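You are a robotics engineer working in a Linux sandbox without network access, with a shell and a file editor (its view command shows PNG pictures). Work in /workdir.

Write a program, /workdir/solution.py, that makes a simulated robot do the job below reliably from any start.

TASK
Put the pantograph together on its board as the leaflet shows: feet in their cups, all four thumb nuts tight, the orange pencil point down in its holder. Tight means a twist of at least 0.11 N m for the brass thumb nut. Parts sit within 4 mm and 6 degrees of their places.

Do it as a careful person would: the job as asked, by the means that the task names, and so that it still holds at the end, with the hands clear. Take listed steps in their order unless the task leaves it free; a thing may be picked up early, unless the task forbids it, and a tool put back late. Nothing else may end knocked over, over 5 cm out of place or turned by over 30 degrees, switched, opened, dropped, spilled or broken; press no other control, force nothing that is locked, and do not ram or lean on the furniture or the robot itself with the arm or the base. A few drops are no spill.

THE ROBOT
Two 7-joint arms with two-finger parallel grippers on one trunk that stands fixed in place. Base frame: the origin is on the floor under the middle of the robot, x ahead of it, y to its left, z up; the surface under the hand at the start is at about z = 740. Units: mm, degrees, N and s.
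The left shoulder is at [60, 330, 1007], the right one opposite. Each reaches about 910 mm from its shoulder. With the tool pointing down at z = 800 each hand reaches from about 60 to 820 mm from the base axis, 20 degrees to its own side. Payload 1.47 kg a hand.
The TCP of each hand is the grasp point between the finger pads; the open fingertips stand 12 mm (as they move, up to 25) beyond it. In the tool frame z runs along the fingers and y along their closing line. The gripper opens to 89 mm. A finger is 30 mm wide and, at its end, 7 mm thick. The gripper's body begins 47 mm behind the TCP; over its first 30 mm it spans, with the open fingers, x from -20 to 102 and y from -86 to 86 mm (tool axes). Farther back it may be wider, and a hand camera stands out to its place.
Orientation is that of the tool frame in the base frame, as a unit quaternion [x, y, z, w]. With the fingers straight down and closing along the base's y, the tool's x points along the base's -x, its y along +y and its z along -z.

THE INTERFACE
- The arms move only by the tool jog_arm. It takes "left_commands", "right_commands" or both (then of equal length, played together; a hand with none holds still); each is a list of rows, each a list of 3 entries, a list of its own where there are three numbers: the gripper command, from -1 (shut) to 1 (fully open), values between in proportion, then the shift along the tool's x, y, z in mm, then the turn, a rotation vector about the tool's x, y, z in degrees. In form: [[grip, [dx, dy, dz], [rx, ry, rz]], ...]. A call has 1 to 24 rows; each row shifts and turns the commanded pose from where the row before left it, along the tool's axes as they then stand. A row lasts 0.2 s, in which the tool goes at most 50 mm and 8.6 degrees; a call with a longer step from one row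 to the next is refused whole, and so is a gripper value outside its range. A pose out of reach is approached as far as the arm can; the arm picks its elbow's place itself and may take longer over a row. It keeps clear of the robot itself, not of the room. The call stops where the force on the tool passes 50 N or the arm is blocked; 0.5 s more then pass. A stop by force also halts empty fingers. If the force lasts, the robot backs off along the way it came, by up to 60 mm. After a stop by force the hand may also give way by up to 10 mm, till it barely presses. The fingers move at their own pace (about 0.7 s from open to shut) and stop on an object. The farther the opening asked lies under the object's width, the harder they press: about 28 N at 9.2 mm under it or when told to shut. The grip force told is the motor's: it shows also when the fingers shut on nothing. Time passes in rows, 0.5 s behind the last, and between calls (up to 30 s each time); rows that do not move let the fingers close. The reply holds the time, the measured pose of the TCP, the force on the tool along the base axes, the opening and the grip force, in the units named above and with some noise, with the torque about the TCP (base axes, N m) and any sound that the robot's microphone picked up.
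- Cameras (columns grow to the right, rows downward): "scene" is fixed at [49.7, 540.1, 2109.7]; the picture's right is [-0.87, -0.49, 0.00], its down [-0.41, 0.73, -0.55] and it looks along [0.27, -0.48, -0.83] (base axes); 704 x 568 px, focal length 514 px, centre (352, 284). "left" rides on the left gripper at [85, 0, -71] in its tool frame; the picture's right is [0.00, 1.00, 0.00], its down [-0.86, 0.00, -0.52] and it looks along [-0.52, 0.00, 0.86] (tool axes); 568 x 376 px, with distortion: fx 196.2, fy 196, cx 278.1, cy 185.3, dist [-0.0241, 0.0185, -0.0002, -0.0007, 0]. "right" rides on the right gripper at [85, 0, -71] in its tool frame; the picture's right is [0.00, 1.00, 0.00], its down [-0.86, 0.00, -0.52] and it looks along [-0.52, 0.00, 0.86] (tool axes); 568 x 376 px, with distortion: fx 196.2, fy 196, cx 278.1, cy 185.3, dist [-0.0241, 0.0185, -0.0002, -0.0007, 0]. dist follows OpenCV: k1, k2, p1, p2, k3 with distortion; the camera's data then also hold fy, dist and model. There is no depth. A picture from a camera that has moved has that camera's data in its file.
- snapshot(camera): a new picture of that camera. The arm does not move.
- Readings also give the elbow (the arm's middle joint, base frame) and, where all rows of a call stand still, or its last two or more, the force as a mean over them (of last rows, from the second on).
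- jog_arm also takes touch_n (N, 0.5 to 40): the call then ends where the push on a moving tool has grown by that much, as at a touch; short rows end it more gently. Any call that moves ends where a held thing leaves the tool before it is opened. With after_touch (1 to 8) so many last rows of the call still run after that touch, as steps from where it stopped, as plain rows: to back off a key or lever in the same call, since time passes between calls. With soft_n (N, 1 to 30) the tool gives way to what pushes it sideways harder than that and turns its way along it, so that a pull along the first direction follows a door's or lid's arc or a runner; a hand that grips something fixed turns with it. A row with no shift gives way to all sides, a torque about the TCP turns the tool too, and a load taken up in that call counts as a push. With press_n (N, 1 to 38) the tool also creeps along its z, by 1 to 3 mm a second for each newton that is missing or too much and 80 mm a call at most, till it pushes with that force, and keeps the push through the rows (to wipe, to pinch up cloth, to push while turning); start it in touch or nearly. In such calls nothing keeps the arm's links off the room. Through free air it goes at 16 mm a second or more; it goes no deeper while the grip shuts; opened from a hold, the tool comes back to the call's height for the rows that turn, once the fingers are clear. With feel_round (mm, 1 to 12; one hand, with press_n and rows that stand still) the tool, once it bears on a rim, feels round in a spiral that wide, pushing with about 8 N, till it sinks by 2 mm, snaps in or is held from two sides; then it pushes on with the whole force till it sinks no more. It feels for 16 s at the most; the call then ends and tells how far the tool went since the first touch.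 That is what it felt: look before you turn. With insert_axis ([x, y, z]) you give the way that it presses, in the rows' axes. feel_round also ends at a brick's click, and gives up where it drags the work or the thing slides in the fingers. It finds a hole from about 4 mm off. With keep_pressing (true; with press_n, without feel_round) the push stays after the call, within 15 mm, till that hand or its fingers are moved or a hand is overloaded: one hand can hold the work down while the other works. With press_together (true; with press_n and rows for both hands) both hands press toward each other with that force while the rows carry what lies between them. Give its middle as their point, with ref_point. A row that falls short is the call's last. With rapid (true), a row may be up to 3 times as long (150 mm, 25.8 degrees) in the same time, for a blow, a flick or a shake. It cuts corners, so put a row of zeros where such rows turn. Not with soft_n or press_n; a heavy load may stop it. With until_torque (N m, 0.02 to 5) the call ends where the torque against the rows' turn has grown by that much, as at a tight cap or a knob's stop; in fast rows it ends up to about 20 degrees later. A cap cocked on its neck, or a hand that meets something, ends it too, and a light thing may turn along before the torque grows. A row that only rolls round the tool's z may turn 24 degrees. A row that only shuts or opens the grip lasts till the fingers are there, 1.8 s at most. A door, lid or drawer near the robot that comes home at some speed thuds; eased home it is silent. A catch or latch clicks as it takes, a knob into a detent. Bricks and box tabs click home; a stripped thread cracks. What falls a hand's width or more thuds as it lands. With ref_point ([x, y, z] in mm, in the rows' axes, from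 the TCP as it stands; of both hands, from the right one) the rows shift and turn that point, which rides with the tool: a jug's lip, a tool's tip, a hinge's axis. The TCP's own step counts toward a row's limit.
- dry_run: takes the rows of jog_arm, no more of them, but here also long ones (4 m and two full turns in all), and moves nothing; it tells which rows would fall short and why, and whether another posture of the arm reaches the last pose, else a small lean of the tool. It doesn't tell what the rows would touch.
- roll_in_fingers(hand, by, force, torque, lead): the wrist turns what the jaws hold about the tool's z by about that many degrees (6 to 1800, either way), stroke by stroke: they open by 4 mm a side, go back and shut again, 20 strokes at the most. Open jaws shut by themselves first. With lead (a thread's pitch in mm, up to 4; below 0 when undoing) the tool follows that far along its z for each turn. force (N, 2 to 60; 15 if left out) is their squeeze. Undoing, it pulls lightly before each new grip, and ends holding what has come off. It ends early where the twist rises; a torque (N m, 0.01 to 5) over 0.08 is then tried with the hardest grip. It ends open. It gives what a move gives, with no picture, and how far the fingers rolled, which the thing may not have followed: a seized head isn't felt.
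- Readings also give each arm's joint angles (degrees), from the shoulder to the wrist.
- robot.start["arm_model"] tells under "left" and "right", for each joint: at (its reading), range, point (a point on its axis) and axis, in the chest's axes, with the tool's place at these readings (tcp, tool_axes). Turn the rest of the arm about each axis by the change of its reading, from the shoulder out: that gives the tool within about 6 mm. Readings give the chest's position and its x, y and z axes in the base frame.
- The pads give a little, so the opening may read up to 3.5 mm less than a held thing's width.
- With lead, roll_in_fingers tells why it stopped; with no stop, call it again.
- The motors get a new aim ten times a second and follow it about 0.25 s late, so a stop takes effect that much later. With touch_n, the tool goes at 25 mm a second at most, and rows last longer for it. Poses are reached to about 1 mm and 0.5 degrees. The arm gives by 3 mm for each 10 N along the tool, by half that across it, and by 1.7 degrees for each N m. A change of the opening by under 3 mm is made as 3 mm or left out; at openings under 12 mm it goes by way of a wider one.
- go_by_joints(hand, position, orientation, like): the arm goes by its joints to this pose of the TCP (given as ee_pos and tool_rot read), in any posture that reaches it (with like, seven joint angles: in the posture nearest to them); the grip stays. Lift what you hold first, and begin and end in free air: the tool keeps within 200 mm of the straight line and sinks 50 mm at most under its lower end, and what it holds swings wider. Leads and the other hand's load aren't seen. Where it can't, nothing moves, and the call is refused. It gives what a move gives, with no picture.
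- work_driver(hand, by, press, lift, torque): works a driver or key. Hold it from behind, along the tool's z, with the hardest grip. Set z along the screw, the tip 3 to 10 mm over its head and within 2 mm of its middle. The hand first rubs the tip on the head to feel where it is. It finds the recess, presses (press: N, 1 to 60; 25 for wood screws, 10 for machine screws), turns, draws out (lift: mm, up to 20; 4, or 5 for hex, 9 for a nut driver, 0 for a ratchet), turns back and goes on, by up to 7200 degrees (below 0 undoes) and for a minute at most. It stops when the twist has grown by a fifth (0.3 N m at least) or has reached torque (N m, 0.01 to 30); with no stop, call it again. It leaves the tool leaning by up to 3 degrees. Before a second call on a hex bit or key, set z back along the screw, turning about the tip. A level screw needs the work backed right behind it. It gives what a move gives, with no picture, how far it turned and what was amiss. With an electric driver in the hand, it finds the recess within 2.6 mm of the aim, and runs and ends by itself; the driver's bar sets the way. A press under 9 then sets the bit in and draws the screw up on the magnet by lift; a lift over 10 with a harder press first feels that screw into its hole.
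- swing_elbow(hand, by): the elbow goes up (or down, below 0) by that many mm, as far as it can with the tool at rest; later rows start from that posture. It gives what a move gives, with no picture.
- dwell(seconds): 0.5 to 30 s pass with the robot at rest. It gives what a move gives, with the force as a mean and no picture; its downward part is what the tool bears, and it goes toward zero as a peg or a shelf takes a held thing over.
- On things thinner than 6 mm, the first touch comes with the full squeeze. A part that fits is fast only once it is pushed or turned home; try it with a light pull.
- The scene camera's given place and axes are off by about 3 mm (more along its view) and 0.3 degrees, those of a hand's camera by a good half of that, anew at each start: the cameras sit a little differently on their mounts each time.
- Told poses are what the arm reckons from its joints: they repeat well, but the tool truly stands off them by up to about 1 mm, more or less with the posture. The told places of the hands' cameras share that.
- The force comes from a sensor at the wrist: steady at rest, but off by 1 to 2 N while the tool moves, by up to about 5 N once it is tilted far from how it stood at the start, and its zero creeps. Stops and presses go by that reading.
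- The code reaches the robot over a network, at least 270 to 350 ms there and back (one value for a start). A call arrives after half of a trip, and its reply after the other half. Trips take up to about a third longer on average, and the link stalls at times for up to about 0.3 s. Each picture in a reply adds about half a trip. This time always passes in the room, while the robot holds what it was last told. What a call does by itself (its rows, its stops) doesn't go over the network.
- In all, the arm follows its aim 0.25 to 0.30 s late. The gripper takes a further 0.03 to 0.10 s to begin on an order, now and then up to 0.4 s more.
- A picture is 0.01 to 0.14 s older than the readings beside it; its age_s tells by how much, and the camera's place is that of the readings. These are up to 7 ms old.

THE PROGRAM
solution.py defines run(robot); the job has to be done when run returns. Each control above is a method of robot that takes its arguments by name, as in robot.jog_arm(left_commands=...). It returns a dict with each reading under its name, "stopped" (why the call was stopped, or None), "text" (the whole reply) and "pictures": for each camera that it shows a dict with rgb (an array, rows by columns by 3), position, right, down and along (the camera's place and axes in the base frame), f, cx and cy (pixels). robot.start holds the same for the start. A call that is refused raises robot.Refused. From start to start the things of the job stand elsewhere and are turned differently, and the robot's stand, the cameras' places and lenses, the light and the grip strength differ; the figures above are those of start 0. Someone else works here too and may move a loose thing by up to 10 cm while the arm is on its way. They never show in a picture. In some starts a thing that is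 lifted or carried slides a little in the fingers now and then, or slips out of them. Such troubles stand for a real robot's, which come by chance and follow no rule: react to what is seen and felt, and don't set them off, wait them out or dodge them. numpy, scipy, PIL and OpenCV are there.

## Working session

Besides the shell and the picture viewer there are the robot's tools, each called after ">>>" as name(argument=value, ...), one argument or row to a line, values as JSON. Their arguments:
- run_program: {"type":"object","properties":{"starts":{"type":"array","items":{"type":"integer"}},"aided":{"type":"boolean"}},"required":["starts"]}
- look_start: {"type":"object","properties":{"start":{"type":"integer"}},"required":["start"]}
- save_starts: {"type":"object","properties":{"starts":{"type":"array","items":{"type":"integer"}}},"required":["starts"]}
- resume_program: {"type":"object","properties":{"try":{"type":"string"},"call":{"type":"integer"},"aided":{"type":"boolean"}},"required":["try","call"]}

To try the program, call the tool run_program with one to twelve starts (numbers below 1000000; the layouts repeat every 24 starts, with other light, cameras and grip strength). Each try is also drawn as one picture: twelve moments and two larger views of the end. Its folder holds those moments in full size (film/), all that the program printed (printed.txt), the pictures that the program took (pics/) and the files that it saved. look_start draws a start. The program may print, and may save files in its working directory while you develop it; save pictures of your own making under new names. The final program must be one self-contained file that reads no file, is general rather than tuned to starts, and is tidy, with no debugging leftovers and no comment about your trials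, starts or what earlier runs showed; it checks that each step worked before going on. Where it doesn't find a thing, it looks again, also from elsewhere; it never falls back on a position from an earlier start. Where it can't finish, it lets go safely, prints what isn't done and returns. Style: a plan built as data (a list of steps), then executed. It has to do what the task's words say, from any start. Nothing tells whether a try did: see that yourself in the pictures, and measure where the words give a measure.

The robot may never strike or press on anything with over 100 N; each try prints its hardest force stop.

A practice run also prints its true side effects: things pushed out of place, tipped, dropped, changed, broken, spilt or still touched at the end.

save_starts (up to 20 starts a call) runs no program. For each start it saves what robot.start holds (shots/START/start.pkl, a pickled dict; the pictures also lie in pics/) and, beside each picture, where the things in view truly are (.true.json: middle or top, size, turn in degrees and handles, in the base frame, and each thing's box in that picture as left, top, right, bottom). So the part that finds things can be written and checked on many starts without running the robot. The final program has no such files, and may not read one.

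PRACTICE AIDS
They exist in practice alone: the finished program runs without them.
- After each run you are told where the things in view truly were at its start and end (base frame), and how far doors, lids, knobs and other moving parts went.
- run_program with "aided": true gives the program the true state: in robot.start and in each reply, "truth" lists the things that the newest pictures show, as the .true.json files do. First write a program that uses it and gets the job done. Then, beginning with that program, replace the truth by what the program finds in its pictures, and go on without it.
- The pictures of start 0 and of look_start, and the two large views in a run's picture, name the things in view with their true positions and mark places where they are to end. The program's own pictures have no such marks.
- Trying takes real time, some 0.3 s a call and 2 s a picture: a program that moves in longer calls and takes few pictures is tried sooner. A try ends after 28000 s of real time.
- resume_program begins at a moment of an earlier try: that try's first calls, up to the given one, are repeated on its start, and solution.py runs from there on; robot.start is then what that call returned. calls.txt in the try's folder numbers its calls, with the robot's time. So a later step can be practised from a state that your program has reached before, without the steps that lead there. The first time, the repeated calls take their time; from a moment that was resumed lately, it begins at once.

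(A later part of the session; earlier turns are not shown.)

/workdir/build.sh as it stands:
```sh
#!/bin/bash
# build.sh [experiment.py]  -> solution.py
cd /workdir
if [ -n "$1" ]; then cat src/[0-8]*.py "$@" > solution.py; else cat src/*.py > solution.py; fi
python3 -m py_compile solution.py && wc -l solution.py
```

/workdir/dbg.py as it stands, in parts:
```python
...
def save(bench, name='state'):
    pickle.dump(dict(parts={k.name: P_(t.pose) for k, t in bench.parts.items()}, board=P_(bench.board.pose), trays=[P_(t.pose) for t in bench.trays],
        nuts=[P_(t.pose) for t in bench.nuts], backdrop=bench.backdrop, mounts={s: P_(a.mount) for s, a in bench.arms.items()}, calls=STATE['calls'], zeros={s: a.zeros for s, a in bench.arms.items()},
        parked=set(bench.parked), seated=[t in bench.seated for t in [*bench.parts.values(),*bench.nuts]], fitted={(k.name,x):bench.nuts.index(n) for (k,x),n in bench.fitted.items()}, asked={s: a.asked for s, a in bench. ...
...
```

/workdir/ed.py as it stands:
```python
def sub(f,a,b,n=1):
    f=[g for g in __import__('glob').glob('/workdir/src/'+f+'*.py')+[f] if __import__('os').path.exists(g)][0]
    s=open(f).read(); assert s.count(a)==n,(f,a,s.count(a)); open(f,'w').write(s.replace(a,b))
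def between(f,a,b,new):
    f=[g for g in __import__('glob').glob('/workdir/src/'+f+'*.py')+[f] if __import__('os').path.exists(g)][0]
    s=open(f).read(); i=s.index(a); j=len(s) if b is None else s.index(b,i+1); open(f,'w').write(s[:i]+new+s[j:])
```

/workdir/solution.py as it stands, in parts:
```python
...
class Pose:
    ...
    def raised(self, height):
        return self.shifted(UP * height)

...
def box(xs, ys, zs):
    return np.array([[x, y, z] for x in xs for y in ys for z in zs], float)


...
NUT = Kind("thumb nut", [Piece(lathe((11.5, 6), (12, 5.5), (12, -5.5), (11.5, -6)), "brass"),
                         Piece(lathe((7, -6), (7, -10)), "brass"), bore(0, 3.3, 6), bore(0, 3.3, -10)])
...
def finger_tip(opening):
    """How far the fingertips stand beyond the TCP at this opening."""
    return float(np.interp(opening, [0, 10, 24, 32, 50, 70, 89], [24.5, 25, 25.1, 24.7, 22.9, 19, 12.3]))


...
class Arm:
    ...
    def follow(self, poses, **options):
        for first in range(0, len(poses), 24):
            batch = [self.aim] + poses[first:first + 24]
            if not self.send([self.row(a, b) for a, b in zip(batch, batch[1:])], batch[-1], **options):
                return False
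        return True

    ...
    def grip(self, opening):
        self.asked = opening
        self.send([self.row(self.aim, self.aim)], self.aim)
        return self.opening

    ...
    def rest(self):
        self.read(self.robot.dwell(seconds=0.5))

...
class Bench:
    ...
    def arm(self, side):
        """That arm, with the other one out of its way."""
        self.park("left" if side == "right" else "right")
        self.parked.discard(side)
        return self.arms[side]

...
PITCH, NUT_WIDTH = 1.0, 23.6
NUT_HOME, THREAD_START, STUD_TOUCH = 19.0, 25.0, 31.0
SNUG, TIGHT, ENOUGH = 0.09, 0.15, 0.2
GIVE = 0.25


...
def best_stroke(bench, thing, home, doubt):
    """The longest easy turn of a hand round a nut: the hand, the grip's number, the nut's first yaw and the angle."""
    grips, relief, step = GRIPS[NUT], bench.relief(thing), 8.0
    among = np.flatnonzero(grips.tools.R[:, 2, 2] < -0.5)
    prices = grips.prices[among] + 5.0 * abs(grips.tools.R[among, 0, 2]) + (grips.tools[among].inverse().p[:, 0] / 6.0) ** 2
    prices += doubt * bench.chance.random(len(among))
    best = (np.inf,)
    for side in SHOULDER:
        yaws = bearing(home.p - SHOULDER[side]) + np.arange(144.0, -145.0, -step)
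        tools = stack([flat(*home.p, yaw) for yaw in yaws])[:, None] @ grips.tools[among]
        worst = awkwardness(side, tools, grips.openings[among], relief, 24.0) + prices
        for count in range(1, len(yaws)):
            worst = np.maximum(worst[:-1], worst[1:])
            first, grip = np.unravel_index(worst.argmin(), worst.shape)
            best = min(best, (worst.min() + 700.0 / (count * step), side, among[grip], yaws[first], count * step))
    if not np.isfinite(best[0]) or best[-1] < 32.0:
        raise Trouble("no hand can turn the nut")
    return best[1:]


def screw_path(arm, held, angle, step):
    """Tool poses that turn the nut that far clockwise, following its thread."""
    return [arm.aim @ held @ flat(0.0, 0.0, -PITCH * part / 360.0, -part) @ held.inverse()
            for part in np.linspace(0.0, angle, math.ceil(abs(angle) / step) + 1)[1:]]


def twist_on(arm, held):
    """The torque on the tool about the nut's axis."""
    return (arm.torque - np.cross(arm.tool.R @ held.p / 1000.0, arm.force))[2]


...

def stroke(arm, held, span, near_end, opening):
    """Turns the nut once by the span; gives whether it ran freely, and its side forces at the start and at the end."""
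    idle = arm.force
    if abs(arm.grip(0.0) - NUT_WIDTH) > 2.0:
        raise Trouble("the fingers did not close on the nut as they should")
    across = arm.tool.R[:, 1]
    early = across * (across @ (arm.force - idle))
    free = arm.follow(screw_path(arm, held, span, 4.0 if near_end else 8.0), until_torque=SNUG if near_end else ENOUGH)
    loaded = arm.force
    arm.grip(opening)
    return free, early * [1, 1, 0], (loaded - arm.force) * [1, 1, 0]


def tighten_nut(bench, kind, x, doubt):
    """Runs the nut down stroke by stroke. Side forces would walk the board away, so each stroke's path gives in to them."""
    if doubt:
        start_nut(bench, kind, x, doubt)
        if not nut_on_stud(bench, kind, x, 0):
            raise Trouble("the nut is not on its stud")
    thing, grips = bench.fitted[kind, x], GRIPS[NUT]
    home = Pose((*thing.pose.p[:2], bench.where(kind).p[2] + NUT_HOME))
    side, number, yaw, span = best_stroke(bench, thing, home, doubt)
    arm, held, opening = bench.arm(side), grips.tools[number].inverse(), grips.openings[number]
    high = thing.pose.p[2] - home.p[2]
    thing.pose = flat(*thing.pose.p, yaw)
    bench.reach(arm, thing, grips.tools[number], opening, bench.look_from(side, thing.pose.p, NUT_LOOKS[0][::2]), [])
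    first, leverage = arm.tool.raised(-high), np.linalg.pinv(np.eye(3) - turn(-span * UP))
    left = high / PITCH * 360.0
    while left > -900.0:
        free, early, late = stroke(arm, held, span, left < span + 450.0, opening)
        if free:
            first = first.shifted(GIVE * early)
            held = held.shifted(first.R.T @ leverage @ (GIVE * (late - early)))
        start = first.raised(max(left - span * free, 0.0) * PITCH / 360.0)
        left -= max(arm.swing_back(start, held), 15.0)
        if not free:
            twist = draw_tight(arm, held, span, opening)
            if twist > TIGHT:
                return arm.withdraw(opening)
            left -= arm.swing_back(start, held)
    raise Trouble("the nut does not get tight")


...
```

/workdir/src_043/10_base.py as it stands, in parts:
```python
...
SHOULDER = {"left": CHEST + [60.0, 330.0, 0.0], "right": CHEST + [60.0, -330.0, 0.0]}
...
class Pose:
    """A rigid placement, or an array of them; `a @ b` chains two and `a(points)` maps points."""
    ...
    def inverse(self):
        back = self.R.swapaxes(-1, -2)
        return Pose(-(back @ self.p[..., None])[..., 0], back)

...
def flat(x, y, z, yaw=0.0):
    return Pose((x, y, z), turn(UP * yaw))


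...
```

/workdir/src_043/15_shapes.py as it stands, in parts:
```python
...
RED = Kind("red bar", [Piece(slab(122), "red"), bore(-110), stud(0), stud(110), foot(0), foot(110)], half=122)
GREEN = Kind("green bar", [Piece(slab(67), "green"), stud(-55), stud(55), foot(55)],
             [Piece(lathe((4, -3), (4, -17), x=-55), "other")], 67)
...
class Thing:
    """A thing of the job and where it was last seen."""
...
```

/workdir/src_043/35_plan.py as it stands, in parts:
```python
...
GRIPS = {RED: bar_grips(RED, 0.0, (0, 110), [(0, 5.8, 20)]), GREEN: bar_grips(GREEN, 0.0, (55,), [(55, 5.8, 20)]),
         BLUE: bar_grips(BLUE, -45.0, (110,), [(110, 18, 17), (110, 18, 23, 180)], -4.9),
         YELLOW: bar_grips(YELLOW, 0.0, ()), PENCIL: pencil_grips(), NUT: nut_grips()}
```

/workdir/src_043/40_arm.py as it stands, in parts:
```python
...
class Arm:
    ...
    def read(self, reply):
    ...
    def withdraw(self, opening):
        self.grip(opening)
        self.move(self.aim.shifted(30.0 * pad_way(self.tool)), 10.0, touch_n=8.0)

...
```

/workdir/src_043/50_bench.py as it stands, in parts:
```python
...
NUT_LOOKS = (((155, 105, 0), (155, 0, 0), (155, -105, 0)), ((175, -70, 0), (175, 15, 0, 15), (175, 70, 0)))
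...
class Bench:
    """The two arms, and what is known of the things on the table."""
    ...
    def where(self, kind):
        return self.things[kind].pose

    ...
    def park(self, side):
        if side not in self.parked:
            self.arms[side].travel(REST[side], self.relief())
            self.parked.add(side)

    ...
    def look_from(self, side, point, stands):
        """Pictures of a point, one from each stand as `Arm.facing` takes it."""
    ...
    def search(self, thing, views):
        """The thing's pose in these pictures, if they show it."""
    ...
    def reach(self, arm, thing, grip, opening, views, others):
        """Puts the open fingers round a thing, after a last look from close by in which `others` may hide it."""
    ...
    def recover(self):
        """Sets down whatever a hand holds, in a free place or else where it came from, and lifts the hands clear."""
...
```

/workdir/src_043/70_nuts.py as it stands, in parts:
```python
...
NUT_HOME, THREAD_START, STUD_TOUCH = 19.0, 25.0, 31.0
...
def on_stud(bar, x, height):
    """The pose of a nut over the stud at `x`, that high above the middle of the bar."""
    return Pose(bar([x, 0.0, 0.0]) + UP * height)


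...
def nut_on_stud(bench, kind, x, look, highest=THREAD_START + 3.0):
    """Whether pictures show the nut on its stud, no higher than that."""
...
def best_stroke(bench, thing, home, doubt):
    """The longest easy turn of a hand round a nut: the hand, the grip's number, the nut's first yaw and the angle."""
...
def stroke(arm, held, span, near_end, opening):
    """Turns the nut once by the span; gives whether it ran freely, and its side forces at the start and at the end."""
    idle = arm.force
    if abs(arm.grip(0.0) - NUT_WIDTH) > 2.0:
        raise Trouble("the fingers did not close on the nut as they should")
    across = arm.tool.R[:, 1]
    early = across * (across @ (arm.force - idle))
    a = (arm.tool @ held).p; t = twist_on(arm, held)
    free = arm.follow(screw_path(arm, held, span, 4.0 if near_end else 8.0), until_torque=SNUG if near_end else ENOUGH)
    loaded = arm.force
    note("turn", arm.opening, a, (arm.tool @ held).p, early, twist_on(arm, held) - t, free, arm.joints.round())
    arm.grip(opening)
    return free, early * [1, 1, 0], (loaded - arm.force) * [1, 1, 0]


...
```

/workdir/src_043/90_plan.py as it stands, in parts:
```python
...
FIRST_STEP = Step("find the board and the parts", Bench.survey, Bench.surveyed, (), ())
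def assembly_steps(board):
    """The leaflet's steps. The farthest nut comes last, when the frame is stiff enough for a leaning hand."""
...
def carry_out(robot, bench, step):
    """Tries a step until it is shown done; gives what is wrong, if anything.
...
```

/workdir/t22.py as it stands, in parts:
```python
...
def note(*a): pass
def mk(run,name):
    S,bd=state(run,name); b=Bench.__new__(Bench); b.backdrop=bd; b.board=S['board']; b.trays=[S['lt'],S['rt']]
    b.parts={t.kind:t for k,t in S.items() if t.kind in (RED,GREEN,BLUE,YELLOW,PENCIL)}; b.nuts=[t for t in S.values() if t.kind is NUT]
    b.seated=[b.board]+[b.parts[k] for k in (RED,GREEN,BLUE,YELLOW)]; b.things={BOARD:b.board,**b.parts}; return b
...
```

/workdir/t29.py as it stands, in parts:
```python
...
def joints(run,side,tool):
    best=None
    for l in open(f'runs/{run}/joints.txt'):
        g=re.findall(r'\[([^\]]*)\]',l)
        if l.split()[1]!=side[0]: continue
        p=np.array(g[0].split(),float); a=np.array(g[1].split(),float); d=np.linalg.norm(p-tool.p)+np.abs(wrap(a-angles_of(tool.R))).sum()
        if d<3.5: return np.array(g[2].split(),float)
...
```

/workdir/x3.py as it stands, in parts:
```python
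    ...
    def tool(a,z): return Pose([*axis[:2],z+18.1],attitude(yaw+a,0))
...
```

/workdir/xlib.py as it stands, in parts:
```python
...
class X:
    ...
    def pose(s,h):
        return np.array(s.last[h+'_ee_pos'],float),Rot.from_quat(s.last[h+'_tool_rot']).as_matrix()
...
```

```bash
cd /workdir; cut -c1-230 runs/044_start112/joints.txt | tail -42; ls runs/044_start112/pics runs/044_start112/film
```

```text
0 l [807. 124. 810.] [13. 30.  0.] J [ 30.  58. -19.  67.  -2.  31.  38.] E [ 307.  208. 1119.] P [603.  27.  34. -51.] w 34.1 F [0.5 0.3 0. ] [-0.03  0.13 -0.01]
0 r [ 550. -489.  940.] [-18.   5.   0.] J [  7.   7. -26. 116.   4.  53.  -3.] E [ 144. -343. 1292.] P [450.   0.  53.  -0.] w 88.4 F [-0.4 -0.3  0. ] [ 0.05 -0.04  0.03]
1 l [807. 124. 810.] [13. 30.  0.] J [ 30.  58. -19.  67.  -2.  31.  38.] E [ 307.  208. 1119.] P [603.  27.  34. -51.] w 34.1 F [0.5 0.3 0. ] [-0.02  0.12 -0.01]
3 l [807. 124. 810.] [13. 30.  0.] J [ 30.  58. -19.  67.  -2.  31.  38.] E [ 307.  208. 1119.] P [603.  27.  34. -51.] w 34.1 F [0.5 0.4 0. ] [-0.03  0.12 -0.02]
5 l [807. 124. 810.] [13. 30.  0.] J [ 30.  58. -19.  67.  -2.  31.  38.] E [ 307.  208. 1119.] P [603.  27.  34. -51.] w 34.1 F [0.6 0.2 0.1] [0.   0.13 0.01]
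6 l [807. 124. 810.] [13. 30.  0.] J [ 30.  58. -19.  67.  -2.  31.  38.] E [ 307.  208. 1119.] P [603.  27.  34. -51.] w 34.1 F [0.5 0.3 0.1] [-0.02  0.12  0.  ]
7 l [807. 124. 811.] [13. 30.  0.] J [ 30.  58. -19.  67.  -2.  31.  38.] E [ 307.  208. 1119.] P [603.  27.  34. -51.] w 23.9 F [0.9 0.6 0.8] [-0.04  0.1   0.  ]
8 l [807. 124. 810.] [15. 30.  0.] J [ 31.  59. -20.  66.  -2.  33.  41.] E [ 307.  203. 1114.] P [607.  29.  36. -54.] w 23.9 F [1.  1.1 0.9] [-0.23 -0.01 -0.04]
9 l [807. 123. 810.] [19. 30.  0.] J [ 32.  60. -22.  64.  -2.  35.  44.] E [ 307.  200. 1110.] P [610.  30.  38. -58.] w 23.9 F [2.5 0.9 1.9] [-0.05  0.14 -0.01]
10 l [808. 122. 811.] [22. 30.  0.] J [ 33.  62. -23.  62.  -2.  38.  48.] E [ 307.  196. 1105.] P [614.  30.  41. -61.] w 23.9 F [0.7 1.3 2.7] [-0.11  0.18 -0.04]
11 l [808. 122. 811.] [25. 30.  0.] J [ 33.  63. -24.  60.  -2.  40.  51.] E [ 308.  194. 1099.] P [618.  31.  43. -64.] w 23.9 F [0.9 1.4 2.9] [-0.05  0.11 -0.01]
12 l [808. 122. 811.] [27. 30.  0.] J [ 34.  64. -25.  57.  -2.  42.  54.] E [ 309.  192. 1093.] P [622.  31.  46. -66.] w 23.9 F [0.8 0.7 2.9] [-0.09  0.08 -0.04]
13 l [808. 121. 811.] [30. 30.  0.] J [ 34.  66. -26.  54.  -1.  46.  57.] E [ 311.  191. 1084.] P [628.  31.  49. -69.] w 23.9 F [0.3 0.6 3. ] [-0.12  0.04 -0.03]
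14 l [808. 121. 811.] [34. 30.  0.] J [ 34.  68. -27.  50.  -1.  49.  60.] E [ 314.  190. 1076.] P [632.  31.  52. -71.] w 23.9 F [1.  1.1 3. ] [-0.11  0.11 -0.04]
15 l [808. 120. 811.] [36. 30.  0.] J [ 33.  70. -28.  46.  -1.  52.  63.] E [ 317.  191. 1066.] P [637.  31.  55. -73.] w 23.9 F [0.9 1.3 2.8] [-0.08  0.08 -0.04]
16 l [809. 120. 811.] [40. 30.  0.] J [ 32.  73. -28.  40.  -0.  57.  66.] E [ 322.  195. 1050.] P [643.  31.  60. -75.] w 23.9 F [0.7 0.9 3.4] [-0.14  0.09 -0.07]
17 l [809. 120. 810.] [40. 30.  0.] J [ 32.  73. -28.  40.  -0.  57.  66.] E [ 322.  194. 1050.] P [643.  31.  60. -75.] w 34.1 F [0.3 0.7 0.1] [-0.1   0.1  -0.03]
18 l [809. 119. 810.] [40. 30.  0.] J [ 32.  73. -28.  40.  -0.  57.  66.] E [ 322.  194. 1050.] P [643.  31.  60. -75.] w 34.1 F [0.4 0.8 0.2] [-0.12  0.13 -0.02]
19 l [809. 120. 810.] [40. 30.  0.] J [ 32.  73. -28.  40.  -0.  57.  66.] E [ 322.  194. 1050.] P [643.  31.  60. -75.] w 34.1 F [0.1 0.9 0.4] [-0.13  0.1  -0.05]
21 l [809. 119. 810.] [40. 30.  0.] J [ 32.  73. -28.  40.  -0.  57.  66.] E [ 322.  194. 1050.] P [643.  31.  60. -75.] w 34.1 F [0.1 0.8 0.3] [-0.12  0.09 -0.04]
22 l [809. 120. 810.] [40. 30.  0.] J [ 32.  73. -28.  40.  -0.  57.  66.] E [ 322.  194. 1050.] P [643.  31.  60. -75.] w 34.1 F [0.3 0.6 0.3] [-0.1   0.11 -0.01]
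23 l [809. 119. 810.] [40. 30.  0.] J [ 32.  73. -28.  40.  -0.  57.  66.] E [ 322.  194. 1050.] P [643.  31.  60. -75.] w 23.9 F [0.2 0.8 0.3] [-0.12  0.11 -0.03]
24 l [809. 120. 810.] [37. 30.  0.] J [ 33.  70. -28.  46.  -1.  52.  63.] E [ 317.  191. 1065.] P [637.  31.  55. -73.] w 23.9 F [0.7 1.1 0.6] [-0.12  0.09 -0.06]
25 l [809. 121. 810.] [34. 30.  0.] J [ 34.  68. -27.  50.  -1.  49.  61.] E [ 314.  190. 1075.] P [633.  31.  52. -72.] w 23.9 F [0.6 0.8 0.2] [-0.11  0.09 -0.05]
26 l [808. 121. 810.] [31. 30.  0.] J [ 34.  66. -26.  54.  -1.  46.  58.] E [ 311.  190. 1084.] P [628.  31.  49. -69.] w 23.9 F [0.3 1.  0.2] [-0.09  0.1  -0.02]
27 l [808. 121. 810.] [27. 30.  0.] J [ 34.  64. -25.  57.  -2.  42.  54.] E [ 310.  192. 1092.] P [623.  31.  46. -67.] w 23.9 F [0.5 1.  0.2] [-0.07  0.12 -0.02]
28 l [808. 122. 810.] [25. 30.  0.] J [ 33.  63. -24.  60.  -2.  40.  52.] E [ 308.  193. 1098.] P [619.  31.  44. -64.] w 23.9 F [ 2.6  1.7 -0.1] [-0.06  0.1  -0.01]
29 l [808. 122. 810.] [22. 30.  0.] J [ 33.  62. -23.  62.  -2.  37.  48.] E [ 307.  196. 1104.] P [614.  31.  41. -61.] w 23.9 F [0.9 1.4 0.4] [-0.08  0.11  0.06]
30 l [807. 123. 810.] [19. 30.  0.] J [ 32.  60. -22.  64.  -2.  35.  45.] E [ 307.  199. 1110.] P [610.  30.  38. -58.] w 23.9 F [ 3.2  1.8 -0.2] [-0.27 -0.05  0.2 ]
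31 l [807. 124. 809.] [16. 30. -0.] J [ 31.  59. -20.  66.  -2.  33.  42.] E [ 307.  203. 1114.] P [606.  29.  36. -55.] w 23.7 F [2.5 1.9 0. ] [-0.35  0.06  0.17]
32 l [807. 124. 809.] [13. 30. -0.] J [ 30.  58. -18.  67.  -2.  31.  38.] E [ 308.  208. 1118.] P [603.  27.  34. -51.] w 23.7 F [3.  2.5 0.1] [-0.27  0.05  0.16]
33 l [807. 125. 810.] [10. 30. -0.] J [ 29.  57. -17.  69.  -3.  29.  35.] E [ 308.  212. 1122.] P [600.  26.  31. -47.] w 23.7 F [3.  2.4 0.1] [-0.32  0.02  0.22]
34 l [807. 125. 810.] [ 7. 30.  0.] J [ 27.  57. -15.  70.  -3.  28.  31.] E [ 309.  218. 1125.] P [598.  24.  30. -42.] w 23.7 F [3.6 2.1 0.2] [-0.29  0.06  0.12]
35 l [807. 126. 810.] [ 4. 30. -0.] J [ 26.  56. -13.  71.  -3.  26.  27.] E [ 310.  224. 1129.] P [594.  22.  27. -38.] w 23.7 F [4.  2.2 0.3] [-0.23  0.17  0.12]
36 l [807. 126. 810.] [ 1. 30.  0.] J [ 24.  55. -11.  72.  -3.  25.  23.] E [ 311.  229. 1131.] P [593.  19.  27. -32.] w 23.7 F [ 3.8  2.5 -0.3] [-0.2   0.06  0.07]
37 l [807. 127. 810.] [-2. 30.  0.] J [22. 55. -9. 73. -3. 24. 19.] E [ 313.  235. 1133.] P [590.  17.  25. -27.] w 23.7 F [ 3.7  2.1 -0.6] [-0.02  0.1   0.05]
38 l [806. 126. 810.] [-2. 30.  0.] J [22. 55. -9. 73. -3. 24. 20.] E [ 312.  235. 1134.] P [590.  17.  25. -28.] w 33.5 F [0.4 0.4 0.2] [-0.03  0.12 -0.02]
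39 l [806. 126. 810.] [-2. 30.  0.] J [22. 55. -9. 73. -3. 24. 20.] E [ 312.  235. 1133.] P [589.  17.  25. -27.] w 33.5 F [0.4 0.3 0.2] [-0.01  0.11 -0.01]
40 l [806. 126. 810.] [-2. 30.  0.] J [22. 55. -9. 73. -3. 24. 20.] E [ 312.  235. 1133.] P [589.  17.  25. -27.] w 33.5 F [0.5 0.4 0.1] [-0.02  0.12 -0.02]
42 l [806. 126. 810.] [-2. 30.  0.] J [22. 55. -9. 73. -3. 24. 20.] E [ 312.  235. 1133.] P [589.  17.  25. -27.] w 33.5 F [0.5 0.4 0.2] [-0.02  0.13 -0.02]
43 l [806. 126. 839.] [-2. 30.  0.] J [22. 52. -9. 73. -3. 27. 19.] E [ 306.  238. 1147.] P [589.  15.  28. -26.] w 33.5 F [ 0.3  0.3 -0.3] [-0.03  0.05 -0.01]
runs/044_start112/film:
00_0s.png
01_60s.png
02_140s.png
03_226s.png
04_351s.png
05_541s.png
06_827s.png
07_1026s.png
08_1266s.png
09_1564s.png
10_2029s.png
11_2394s.png

runs/044_start112/pics:
1213_left.json
1213_left.png
1215_left.json
1215_left.png
1231_left.json
1231_left.png
1253_left.json
1253_left.png
```

```bash
cd /workdir && python3 - <<'PY'
import cv2,numpy as np
ims=[cv2.resize(cv2.imread(f'runs/044_start112/pics/{n}_left.png')[90:290,180:380],None,fx=3,fy=3,interpolation=cv2.INTER_CUBIC) for n in (1215,1231,1253)]
cv2.imwrite('v/a.png',np.hstack(ims))
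PY
for d in runs/0{34,35,42}_start*; do grep -hE "\] stroke" $d/log.txt | sed -E 's/.*stroke (left|right) <\[(.*)\] y.* t([0-9.]+)> .* ([0-9.]+)$/\2 t\3/' | sed -E 's/-0\. /0. /g; s/ +/ /g; s/^ //'; done | sort | uniq -c | sort -rn
```

```text
     75 0. 0. 18.1 t180.0
     24 -4. 0. 20.6 t155.0
     20 0. 0. 20.6 t165.0
     10 0. 0. 23.1 t150.0
      6 -4. 0. 23.1 t145.0
      2 -4. 0. 18.1 t170.0
      1 0. 0. 18.1 t165.0
      1 -8. 0. 20.6 t145.0
      1 -4. 0. 20.6 t160.0
```

View /workdir/v/a.png

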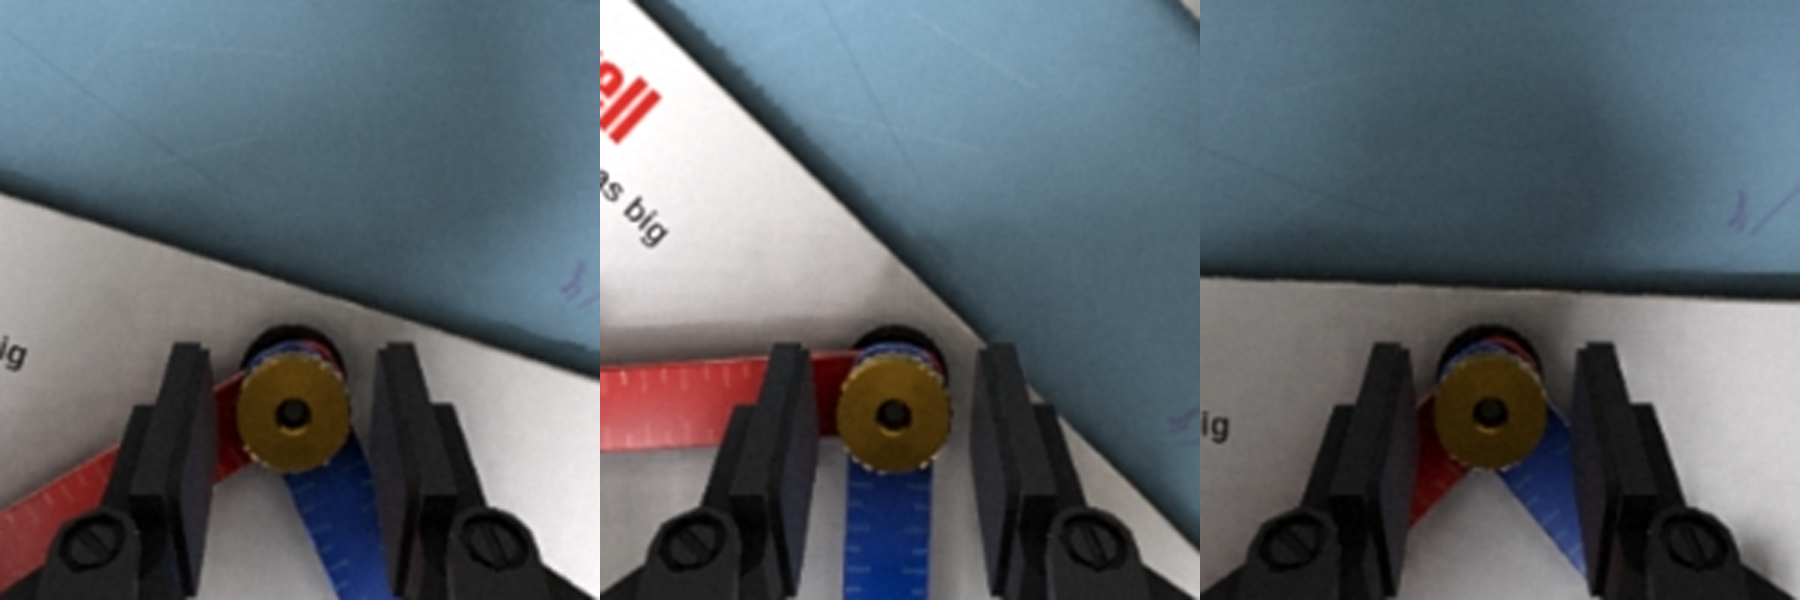

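```bash
cd /workdir && cat > t42.py <<'PY'
import glob,re,sys,numpy as np
from scipy.spatial.transform import Rotation
np.set_printoptions(precision=2,suppress=True,linewidth=200)
def arr(s): return np.array(s.split(),float)
rows=[]
for d in sorted(sum((glob.glob(f'runs/{p}_start*') for p in sys.argv[1:]),[])):
    J={}
    for l in open(d+'/joints.txt'):
        b=re.findall(r'\[([^\]]*)\]',l); J[int(l.split()[0])]=(arr(b[1]),arr(b[-2]),arr(b[-1]))
    tw=[];n=0
    for l in open(d+'/log.txt'):
        c=int(re.match(r'\[\d+s c(\d+)',l).group(1)) if l.startswith('[') else 0
        if '] stroke' in l: held=arr(re.search(r'<\[([^\]]*)\]',l).group(1)); lean=180-float(re.search(r' t([\d.]+)>',l).group(1)); n=0
        if '  twist' in l:
            w=l.split(); 
            if float(w[4])==4: tw=[]
            tw.append((c,float(w[5])))
        if '] tight' in l:
            v,left=map(float,l.split()[4:6]); n+=1
            if v>0.15:
                c1=max(tw,key=lambda x:x[1])[0]; a,F,T=J[c1]; _,F0,T0=J[c]
                R=Rotation.from_euler('ZYX',[a[0],-a[1],a[2]+180],degrees=True).as_matrix()
                C=T-T0-np.cross(R@held/1000,F-F0); s=np.radians(lean)
                rows.append((round(10-(15+held[0])*np.sin(s)-(25.1-held[2])*np.cos(s),1),lean,d[5:],n,v,left,np.hypot(*C[:2]),' '.join(f'{100*x:.0f}' for _,x in tw)))
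for r in sorted(rows):
    if r[1]>0: print('gap %.1f lean %.0f %s n%d tw %.2f left %.0f H %.2f | %s'%r)
v=np.array([r[4:7] for r in rows if r[1]==0],float); print('upright',len(v),'twist',np.percentile(v[:,0],[0,10,50,100]),'left',np.percentile(v[:,1],[0,10,50,90,100]),'H',np.percentile(v[:,2],[50,90,100]))
PY
python3 t42.py 035 042
```

```text
gap -0.6 lean 15 035_start43 n1 tw 0.23 left 14 H 0.07 | 12 20 20 13
gap 0.8 lean 30 035_start32 n1 tw 0.17 left 49 H 0.05 | 0 3 8 3 5 9 10 9 8 13 12 24
gap 0.8 lean 30 035_start34 n1 tw 0.23 left -44 H 0.04 | 13 8 8 4 7 25
gap 0.8 lean 30 035_start37 n8 tw 0.20 left -135 H 0.02 | 8 4 3 13 23
gap 0.8 lean 30 035_start40 n5 tw 0.20 left 51 H 0.09 | 9 2 8 13 20 22
gap 0.8 lean 30 042_start77 n1 tw 0.28 left 2 H 0.03 | 8 4 12 17 23
gap 0.8 lean 30 042_start80 n1 tw 0.25 left 79 H 0.04 | 10 17 25
gap 0.8 lean 30 042_start82 n1 tw 0.20 left -128 H 0.05 | 14 20
gap 1.2 lean 10 035_start34 n1 tw 0.26 left -68 H 0.11 | 7 10 16 18 27
gap 1.3 lean 25 035_start26 n2 tw 0.21 left -84 H 0.07 | 5 10 18 21
gap 1.3 lean 25 035_start32 n1 tw 0.20 left 211 H 0.03 | 11 20
gap 1.3 lean 25 035_start33 n1 tw 0.19 left -148 H 0.04 | 19 15 10
gap 1.3 lean 25 035_start34 n1 tw 0.28 left -34 H 0.09 | 6 12 12 18 26
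gap 1.3 lean 25 035_start43 n1 tw 0.32 left -97 H 0.01 | 13 9 16 29
gap 1.3 lean 25 035_start46 n1 tw 0.16 left 75 H 0.05 | 14 17 11 8
gap 1.3 lean 25 042_start72 n1 tw 0.20 left 147 H 0.05 | 17 21
gap 1.3 lean 25 042_start74 n1 tw 0.23 left -149 H 0.10 | 13 4 2 16 15 25
gap 1.3 lean 25 042_start75 n1 tw 0.23 left 18 H 0.07 | 12 9 1 12 19 21
gap 1.3 lean 25 042_start77 n1 tw 0.18 left -42 H 0.05 | 16 18 12 9
gap 1.3 lean 25 042_start78 n1 tw 0.19 left -39 H 0.03 | 11 18 19 15 10
gap 1.3 lean 25 042_start79 n1 tw 0.29 left -107 H 0.08 | 10 3 18 13 26
gap 1.3 lean 25 042_start80 n1 tw 0.24 left 160 H 0.00 | 17 24
gap 1.3 lean 25 042_start81 n1 tw 0.24 left -59 H 0.03 | 3 -0 16 16 18 20
gap 1.3 lean 25 042_start82 n1 tw 0.26 left -86 H 0.08 | 10 8 16 19 27
gap 1.3 lean 25 042_start83 n2 tw 0.17 left 13 H 0.00 | 17 13 5
gap 1.8 lean 15 035_start26 n1 tw 0.20 left -265 H 0.04 | 14 8 12 21
gap 1.8 lean 15 035_start28 n1 tw 0.26 left -142 H 0.03 | 13 10 8 4 7 20 18 26
gap 1.8 lean 15 035_start33 n1 tw 0.23 left -4 H 0.04 | 8 13 12 15 23
gap 1.8 lean 15 035_start37 n1 tw 0.16 left -148 H 0.04 | 12 11 17 11
gap 1.8 lean 15 035_start40 n1 tw 0.21 left -66 H 0.01 | 12 15 21
gap 1.8 lean 15 035_start42 n1 tw 0.20 left -237 H 0.02 | 18 16 24
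gap 1.8 lean 15 035_start45 n1 tw 0.22 left -278 H 0.08 | 12 22
gap 1.8 lean 15 035_start46 n1 tw 0.20 left 76 H 0.02 | 14 17 21
gap 1.8 lean 15 042_start72 n1 tw 0.22 left -118 H 0.02 | 9 17 22
gap 1.8 lean 15 042_start73 n1 tw 0.19 left 109 H 0.02 | 15 20 17 14 11
gap 1.8 lean 15 042_start74 n1 tw 0.22 left 45 H 0.03 | 2 6 10 18 20
gap 1.8 lean 15 042_start75 n1 tw 0.17 left -82 H 0.03 | 12 16 14 6
gap 1.8 lean 15 042_start76 n1 tw 0.16 left 31 H 0.06 | 15 15 10 7
gap 1.8 lean 15 042_start78 n1 tw 0.18 left -57 H 0.01 | 18 12 10
gap 1.8 lean 15 042_start81 n1 tw 0.23 left -189 H 0.07 | 6 -1 8 12 14 17 21
gap 2.0 lean 20 035_start31 n1 tw 0.21 left -179 H 0.04 | 20
gap 2.1 lean 35 035_start26 n1 tw 0.23 left -264 H 0.08 | 5 11 17 21
gap 2.1 lean 35 035_start28 n1 tw 0.18 left -25 H 0.03 | 1 11 18 24
gap 2.1 lean 35 042_start72 n3 tw 0.23 left 101 H 0.04 | 12 10 6 -5 15 23
gap 2.1 lean 35 042_start74 n1 tw 0.29 left -75 H 0.09 | 8 12 16 17 4
gap 2.1 lean 35 042_start75 n1 tw 0.25 left -39 H 0.02 | 3 -6 8 12 15 14 15 -0
gap 2.1 lean 35 042_start76 n20 tw 0.20 left -97 H 0.02 | 2 6 12 18 28
upright 49 twist [0.18 0.2  0.22 0.26] left [-332.08 -267.01  -68.25   79.38  136.46] H [0.04 0.08 0.13]
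```

```bash
cd /workdir && python3 - <<'PY'
from ed import *
sub('70', "SNUG, TIGHT, ENOUGH = 0.09, 0.15, 0.2\nGIVE = 0.25\n", "SNUG, TIGHT, ENOUGH, RUBBING = 0.09, 0.15, 0.2, 0.15\nGIVE, TIP_ROOM = 0.25, 2.7\n")
sub('70', '''    among = np.flatnonzero(grips.tools.R[:, 2, 2] < -0.5)
''', '''    tips = grips.tools(box((-15, 15), (0,), (finger_tip(NUT_WIDTH),)))[..., 2].min(1)
    among = np.flatnonzero((grips.tools.R[:, 2, 2] < -0.5) & (tips > NUT.corners[:, 2].min() + TIP_ROOM))
''')
between('70', "def twist_on", "def stroke", '''def torque_on(arm, held):
    """The torque on the tool about the nut's middle."""
    return arm.torque - np.cross(arm.tool.R @ held.p / 1000.0, arm.force)


def idle_torque(arm, held):
    total = np.zeros(3)
    for _ in range(2):
        arm.rest()
        total += torque_on(arm, held)
    return total / 2.0


def draw_tight(arm, held, span, opening):
    """Turns the nut on in small steps while its twist grows, and lets go; gives the highest twist and the tipping with it.

    The sensor's zero shifts as a slanted hand turns, so it is read with open fingers before and after.
    """
    zero, torques = idle_torque(arm, held), np.zeros((0, 3))
    arm.grip(0.0)
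    for turned in np.arange(4.0, min(span, 60.0), 4.0):
        arm.follow(screw_path(arm, held, 4.0, 4.0))
        torques = np.vstack([torques, torque_on(arm, held) - zero])
        twist, highest = torques[-1, 2], torques[:, 2].max()
        note("  twist", turned, twist, arm.force, arm.opening, torques[-1])
        if twist > ENOUGH or twist < highest - 0.06 > SNUG or turned > 20.0 and highest < 0.06:
            break
    arm.grip(opening)
    torques -= np.linspace(0.0, idle_torque(arm, held) - zero, len(torques) + 1)[1:]
    peak = torques[torques[:, 2].argmax()]
    return peak[2], np.linalg.norm(peak[:2])


''')
sub('70', "t = twist_on(arm, held)", "t = torque_on(arm, held)[2]")
sub('70', "twist_on(arm, held) - t, free", "torque_on(arm, held)[2] - t, free")
sub('70', '''            twist = draw_tight(arm, held, span, opening)
            note("tight", twist, left)
            if twist > TIGHT:
''', '''            twist, tipping = draw_tight(arm, held, span, opening)
            note("tight", twist, left, tipping)
            if twist > SNUG and tipping > RUBBING:          # a fingertip on the bar feels like a tight nut, but tips the hand
                first, start = first.raised(1.0), start.raised(1.0)
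            elif twist > TIGHT:
''')
PY
python3 final.py; cp final_043.py solution.py; cat t22.py | head -30
```

```text
1994 lines; longest 130 ; over 130: 0 ; over 120: 43
unused local survey doubt
unused local surveyed look
unknown set()
import glob
exec(open('dev.py').read().replace('[0-4]*.py','[0-8]*.py'))
def note(*a): pass
def mk(run,name):
    S,bd=state(run,name); b=Bench.__new__(Bench); b.backdrop=bd; b.board=S['board']; b.trays=[S['lt'],S['rt']]
    b.parts={t.kind:t for k,t in S.items() if t.kind in (RED,GREEN,BLUE,YELLOW,PENCIL)}; b.nuts=[t for t in S.values() if t.kind is NUT]
    b.seated=[b.board]+[b.parts[k] for k in (RED,GREEN,BLUE,YELLOW)]; b.things={BOARD:b.board,**b.parts}; return b
if __name__=='__main__':
  b=mk('027_start16','s4'); th=min(b.nuts,key=lambda n:np.linalg.norm(n.pose.p-[660,-235,760]))
  V=runviews('030_start16'); W=runviews('031_start16')
  for vs in ([W[n] for n in (11,12,13)],[W[n] for n in (20,21,22)],[W[n] for n in (37,38,39)],[V[n] for n in (23,24,25)]):
    th.pose=None; print(b.nut_spots(vs)); th.pose=Pose([715,197,755.]); th.pose=b.search(th,vs); print(th.pose.p,th.pose.tilt)
    rel=b.relief(th); print([np.isfinite(GRIPS[NUT].costs(s,th.pose,rel)[0]).sum() for s in SHOULDER])
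  side,start,shift=best_push(th,b.relief(),b.relief(th),np.random.rand(24)); print(side,start([0,0,25]),angles_of(start.R),shift)
  th.pose=None; b.nuts=[]; print(b.nut_spots([W[n] for n in range(3,11)]))
```

```bash
cd /workdir && cat > t43.py <<'PY'
exec(open('t22.py').read().split("if __name__")[0])
import re
seen=set()
for d in sorted(glob.glob('runs/042_start*')+glob.glob('runs/035_start*')+glob.glob('runs/034_start*')+glob.glob('runs/027_start*'),reverse=True):
    s=int(d.split('start')[1])%24
    if s in seen or not os.path.exists(d+'/s4.pkl'): continue
    seen.add(s); b=mk(d[5:],'s4'); b.chance=np.random.default_rng(0); b.nuts=[]; out=[]
    for kind,x in ((RED,0),(RED,110),(GREEN,-55),(GREEN,55)):
        b.nuts.append(Thing(NUT,on_stud(b.where(kind),x,NUT_HOME)))
    for th in b.nuts:
        r=[]
        for TIP_ROOM in (-5,2.7):
            try:
                side,n,yaw,span=best_stroke(b,th,th.pose,0); h=GRIPS[NUT].tools[n].inverse(); r.append(f'{side[0]}{180-h.tilt:.0f}/{h.p[0]+0:.0f}/{25.1-h.p[2]:.0f}/{span:.0f}')
            except Trouble: r.append('NONE')
        if r[0]!=r[1]: out.append(' > '.join(r))
    print(s,' | '.join(out))
PY
python3 t43.py 2>&1 | tail -30
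```

```text
11 l25/-4/5/96 > l20/0/2/96
10 l30/-0/2/64 > l30/-4/2/64 | l25/-4/5/96 > l20/0/2/96
9 l25/-4/5/96 > l25/-4/2/96 | l15/0/5/112 > l15/-4/5/112
8 l30/-0/2/64 > l30/-4/2/64 | r25/-4/5/96 > r20/0/2/96
7 l25/-4/5/112 > l15/-4/5/96
6 l30/-0/2/96 > l30/-4/2/96 | l15/0/5/128 > l10/-0/5/112
5 l30/-0/2/80 > l30/-4/2/64 | l25/-4/5/112 > l20/0/2/96
4 l35/-4/2/80 > l30/-4/2/64 | r15/0/5/128 > r10/-0/5/112
3 l15/0/5/128 > l10/-0/5/112 | l35/-4/2/64 > l35/-8/2/64 | l25/-4/5/96 > l25/-4/2/96
2 l15/0/5/128 > l10/-0/5/112 | l35/-4/2/64 > l35/-8/2/64 | r25/-4/5/96 > r20/0/2/96
1 l15/0/5/112 > l15/-4/5/112
0 l15/0/5/112 > l15/-4/5/112 | l35/-4/2/64 > l35/-8/2/64 | l25/-4/5/96 > l25/-4/2/96
22 l25/-4/5/96 > l25/-4/2/96 | l15/0/5/112 > l15/-4/5/112
21 r15/0/5/112 > r15/-4/5/96
19 r25/-4/5/80 > r30/-4/2/96 | l15/0/5/112 > l15/-4/5/112
18 l15/0/5/128 > l10/-0/5/112
16 l30/-0/2/80 > l30/-4/2/80 | l15/0/5/112 > l15/-4/5/112
13 l15/0/5/112 > l15/-4/5/112 | r35/-8/5/80 > r30/-4/2/64
23 l15/0/5/112 > l15/-4/5/96
14 l25/-4/5/112 > l20/0/2/112
12 l30/-0/2/96 > l30/-4/2/80 | r15/0/5/112 > r15/-4/5/96
20 l30/-0/2/80 > l30/-4/2/80 | r25/-4/5/112 > r20/0/2/96
17 l25/-4/5/80 > l30/-4/2/96
15 l25/-4/5/112 > l20/0/2/96 | l10/-4/7/128 > l10/-0/5/128
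```

```bash
cd /workdir && cat > x14.py <<'PY'

def true_nut(robot, arm, p):
    T = [t for t in robot.snapshot(camera=arm.side).get('truth', []) if 'nut' in t['name']]; STATE['pics'] += 1
    t = min(T, key=lambda t: np.linalg.norm(t['centre'] - p), default=None)
    return t and (t['centre'][2], t['yaw'])

def audit(robot, bench, kind, x):
    thing, grips = bench.fitted[kind, x], GRIPS[NUT]
    nut_on_stud(bench, kind, x, 0)
    home = Pose((*thing.pose.p[:2], bench.where(kind).p[2] + NUT_HOME))
    side, number, yaw, span = best_stroke(bench, thing, home, 0)
    arm, held, opening = bench.arm(side), grips.tools[number].inverse(), grips.openings[number]
    thing.pose = flat(*home.p, yaw - span / 2 - 18)
    bench.reach(arm, thing, grips.tools[number], opening, bench.look_from(side, thing.pose.p, NUT_LOOKS[0][::2]), [])
    before = true_nut(robot, arm, home.p); zero = idle_torque(arm, held); arm.grip(0.0); T = []
    for k in range(12):
        arm.follow(screw_path(arm, held, -3.0, 3.0)); T.append(torque_on(arm, held) - zero)
    arm.grip(opening); T = np.array(T) - np.linspace(0, idle_torque(arm, held) - zero, 13)[1:]
    note('AUDIT', kind.name, x, 'lean', 180 - held.tilt, 'undo', -T[:, 2].min(), 'H', np.linalg.norm(T[T[:, 2].argmin(), :2]), before, true_nut(robot, arm, home.p), ' '.join(f'{-100 * t:.0f}' for t in T[:, 2]))
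    arm.withdraw(opening)

@guarded
def run(robot):
    bench = Bench(robot)
    plan = [FIRST_STEP]
    for n in range(14):
        if n and len(plan) == 1: plan += assembly_steps(bench.board.pose)
        wrong = carry_out(robot, bench, plan[n]); note('STEP', n, plan[n].words, wrong, STATE['clock'])
        if wrong: print(n, wrong); return
        bench.arms['left'].rest(); save(bench, f's{n}')
    for kind, x in list(bench.fitted):
        try: audit(robot, bench, kind, x)
        except Trouble as e: note('AUDIT failed', str(e)); bench.recover()
    for side in SHOULDER: bench.park(side)
PY
./build.sh src/90_plan.py dbg.py x14.py
```

```text
2129 solution.py
```

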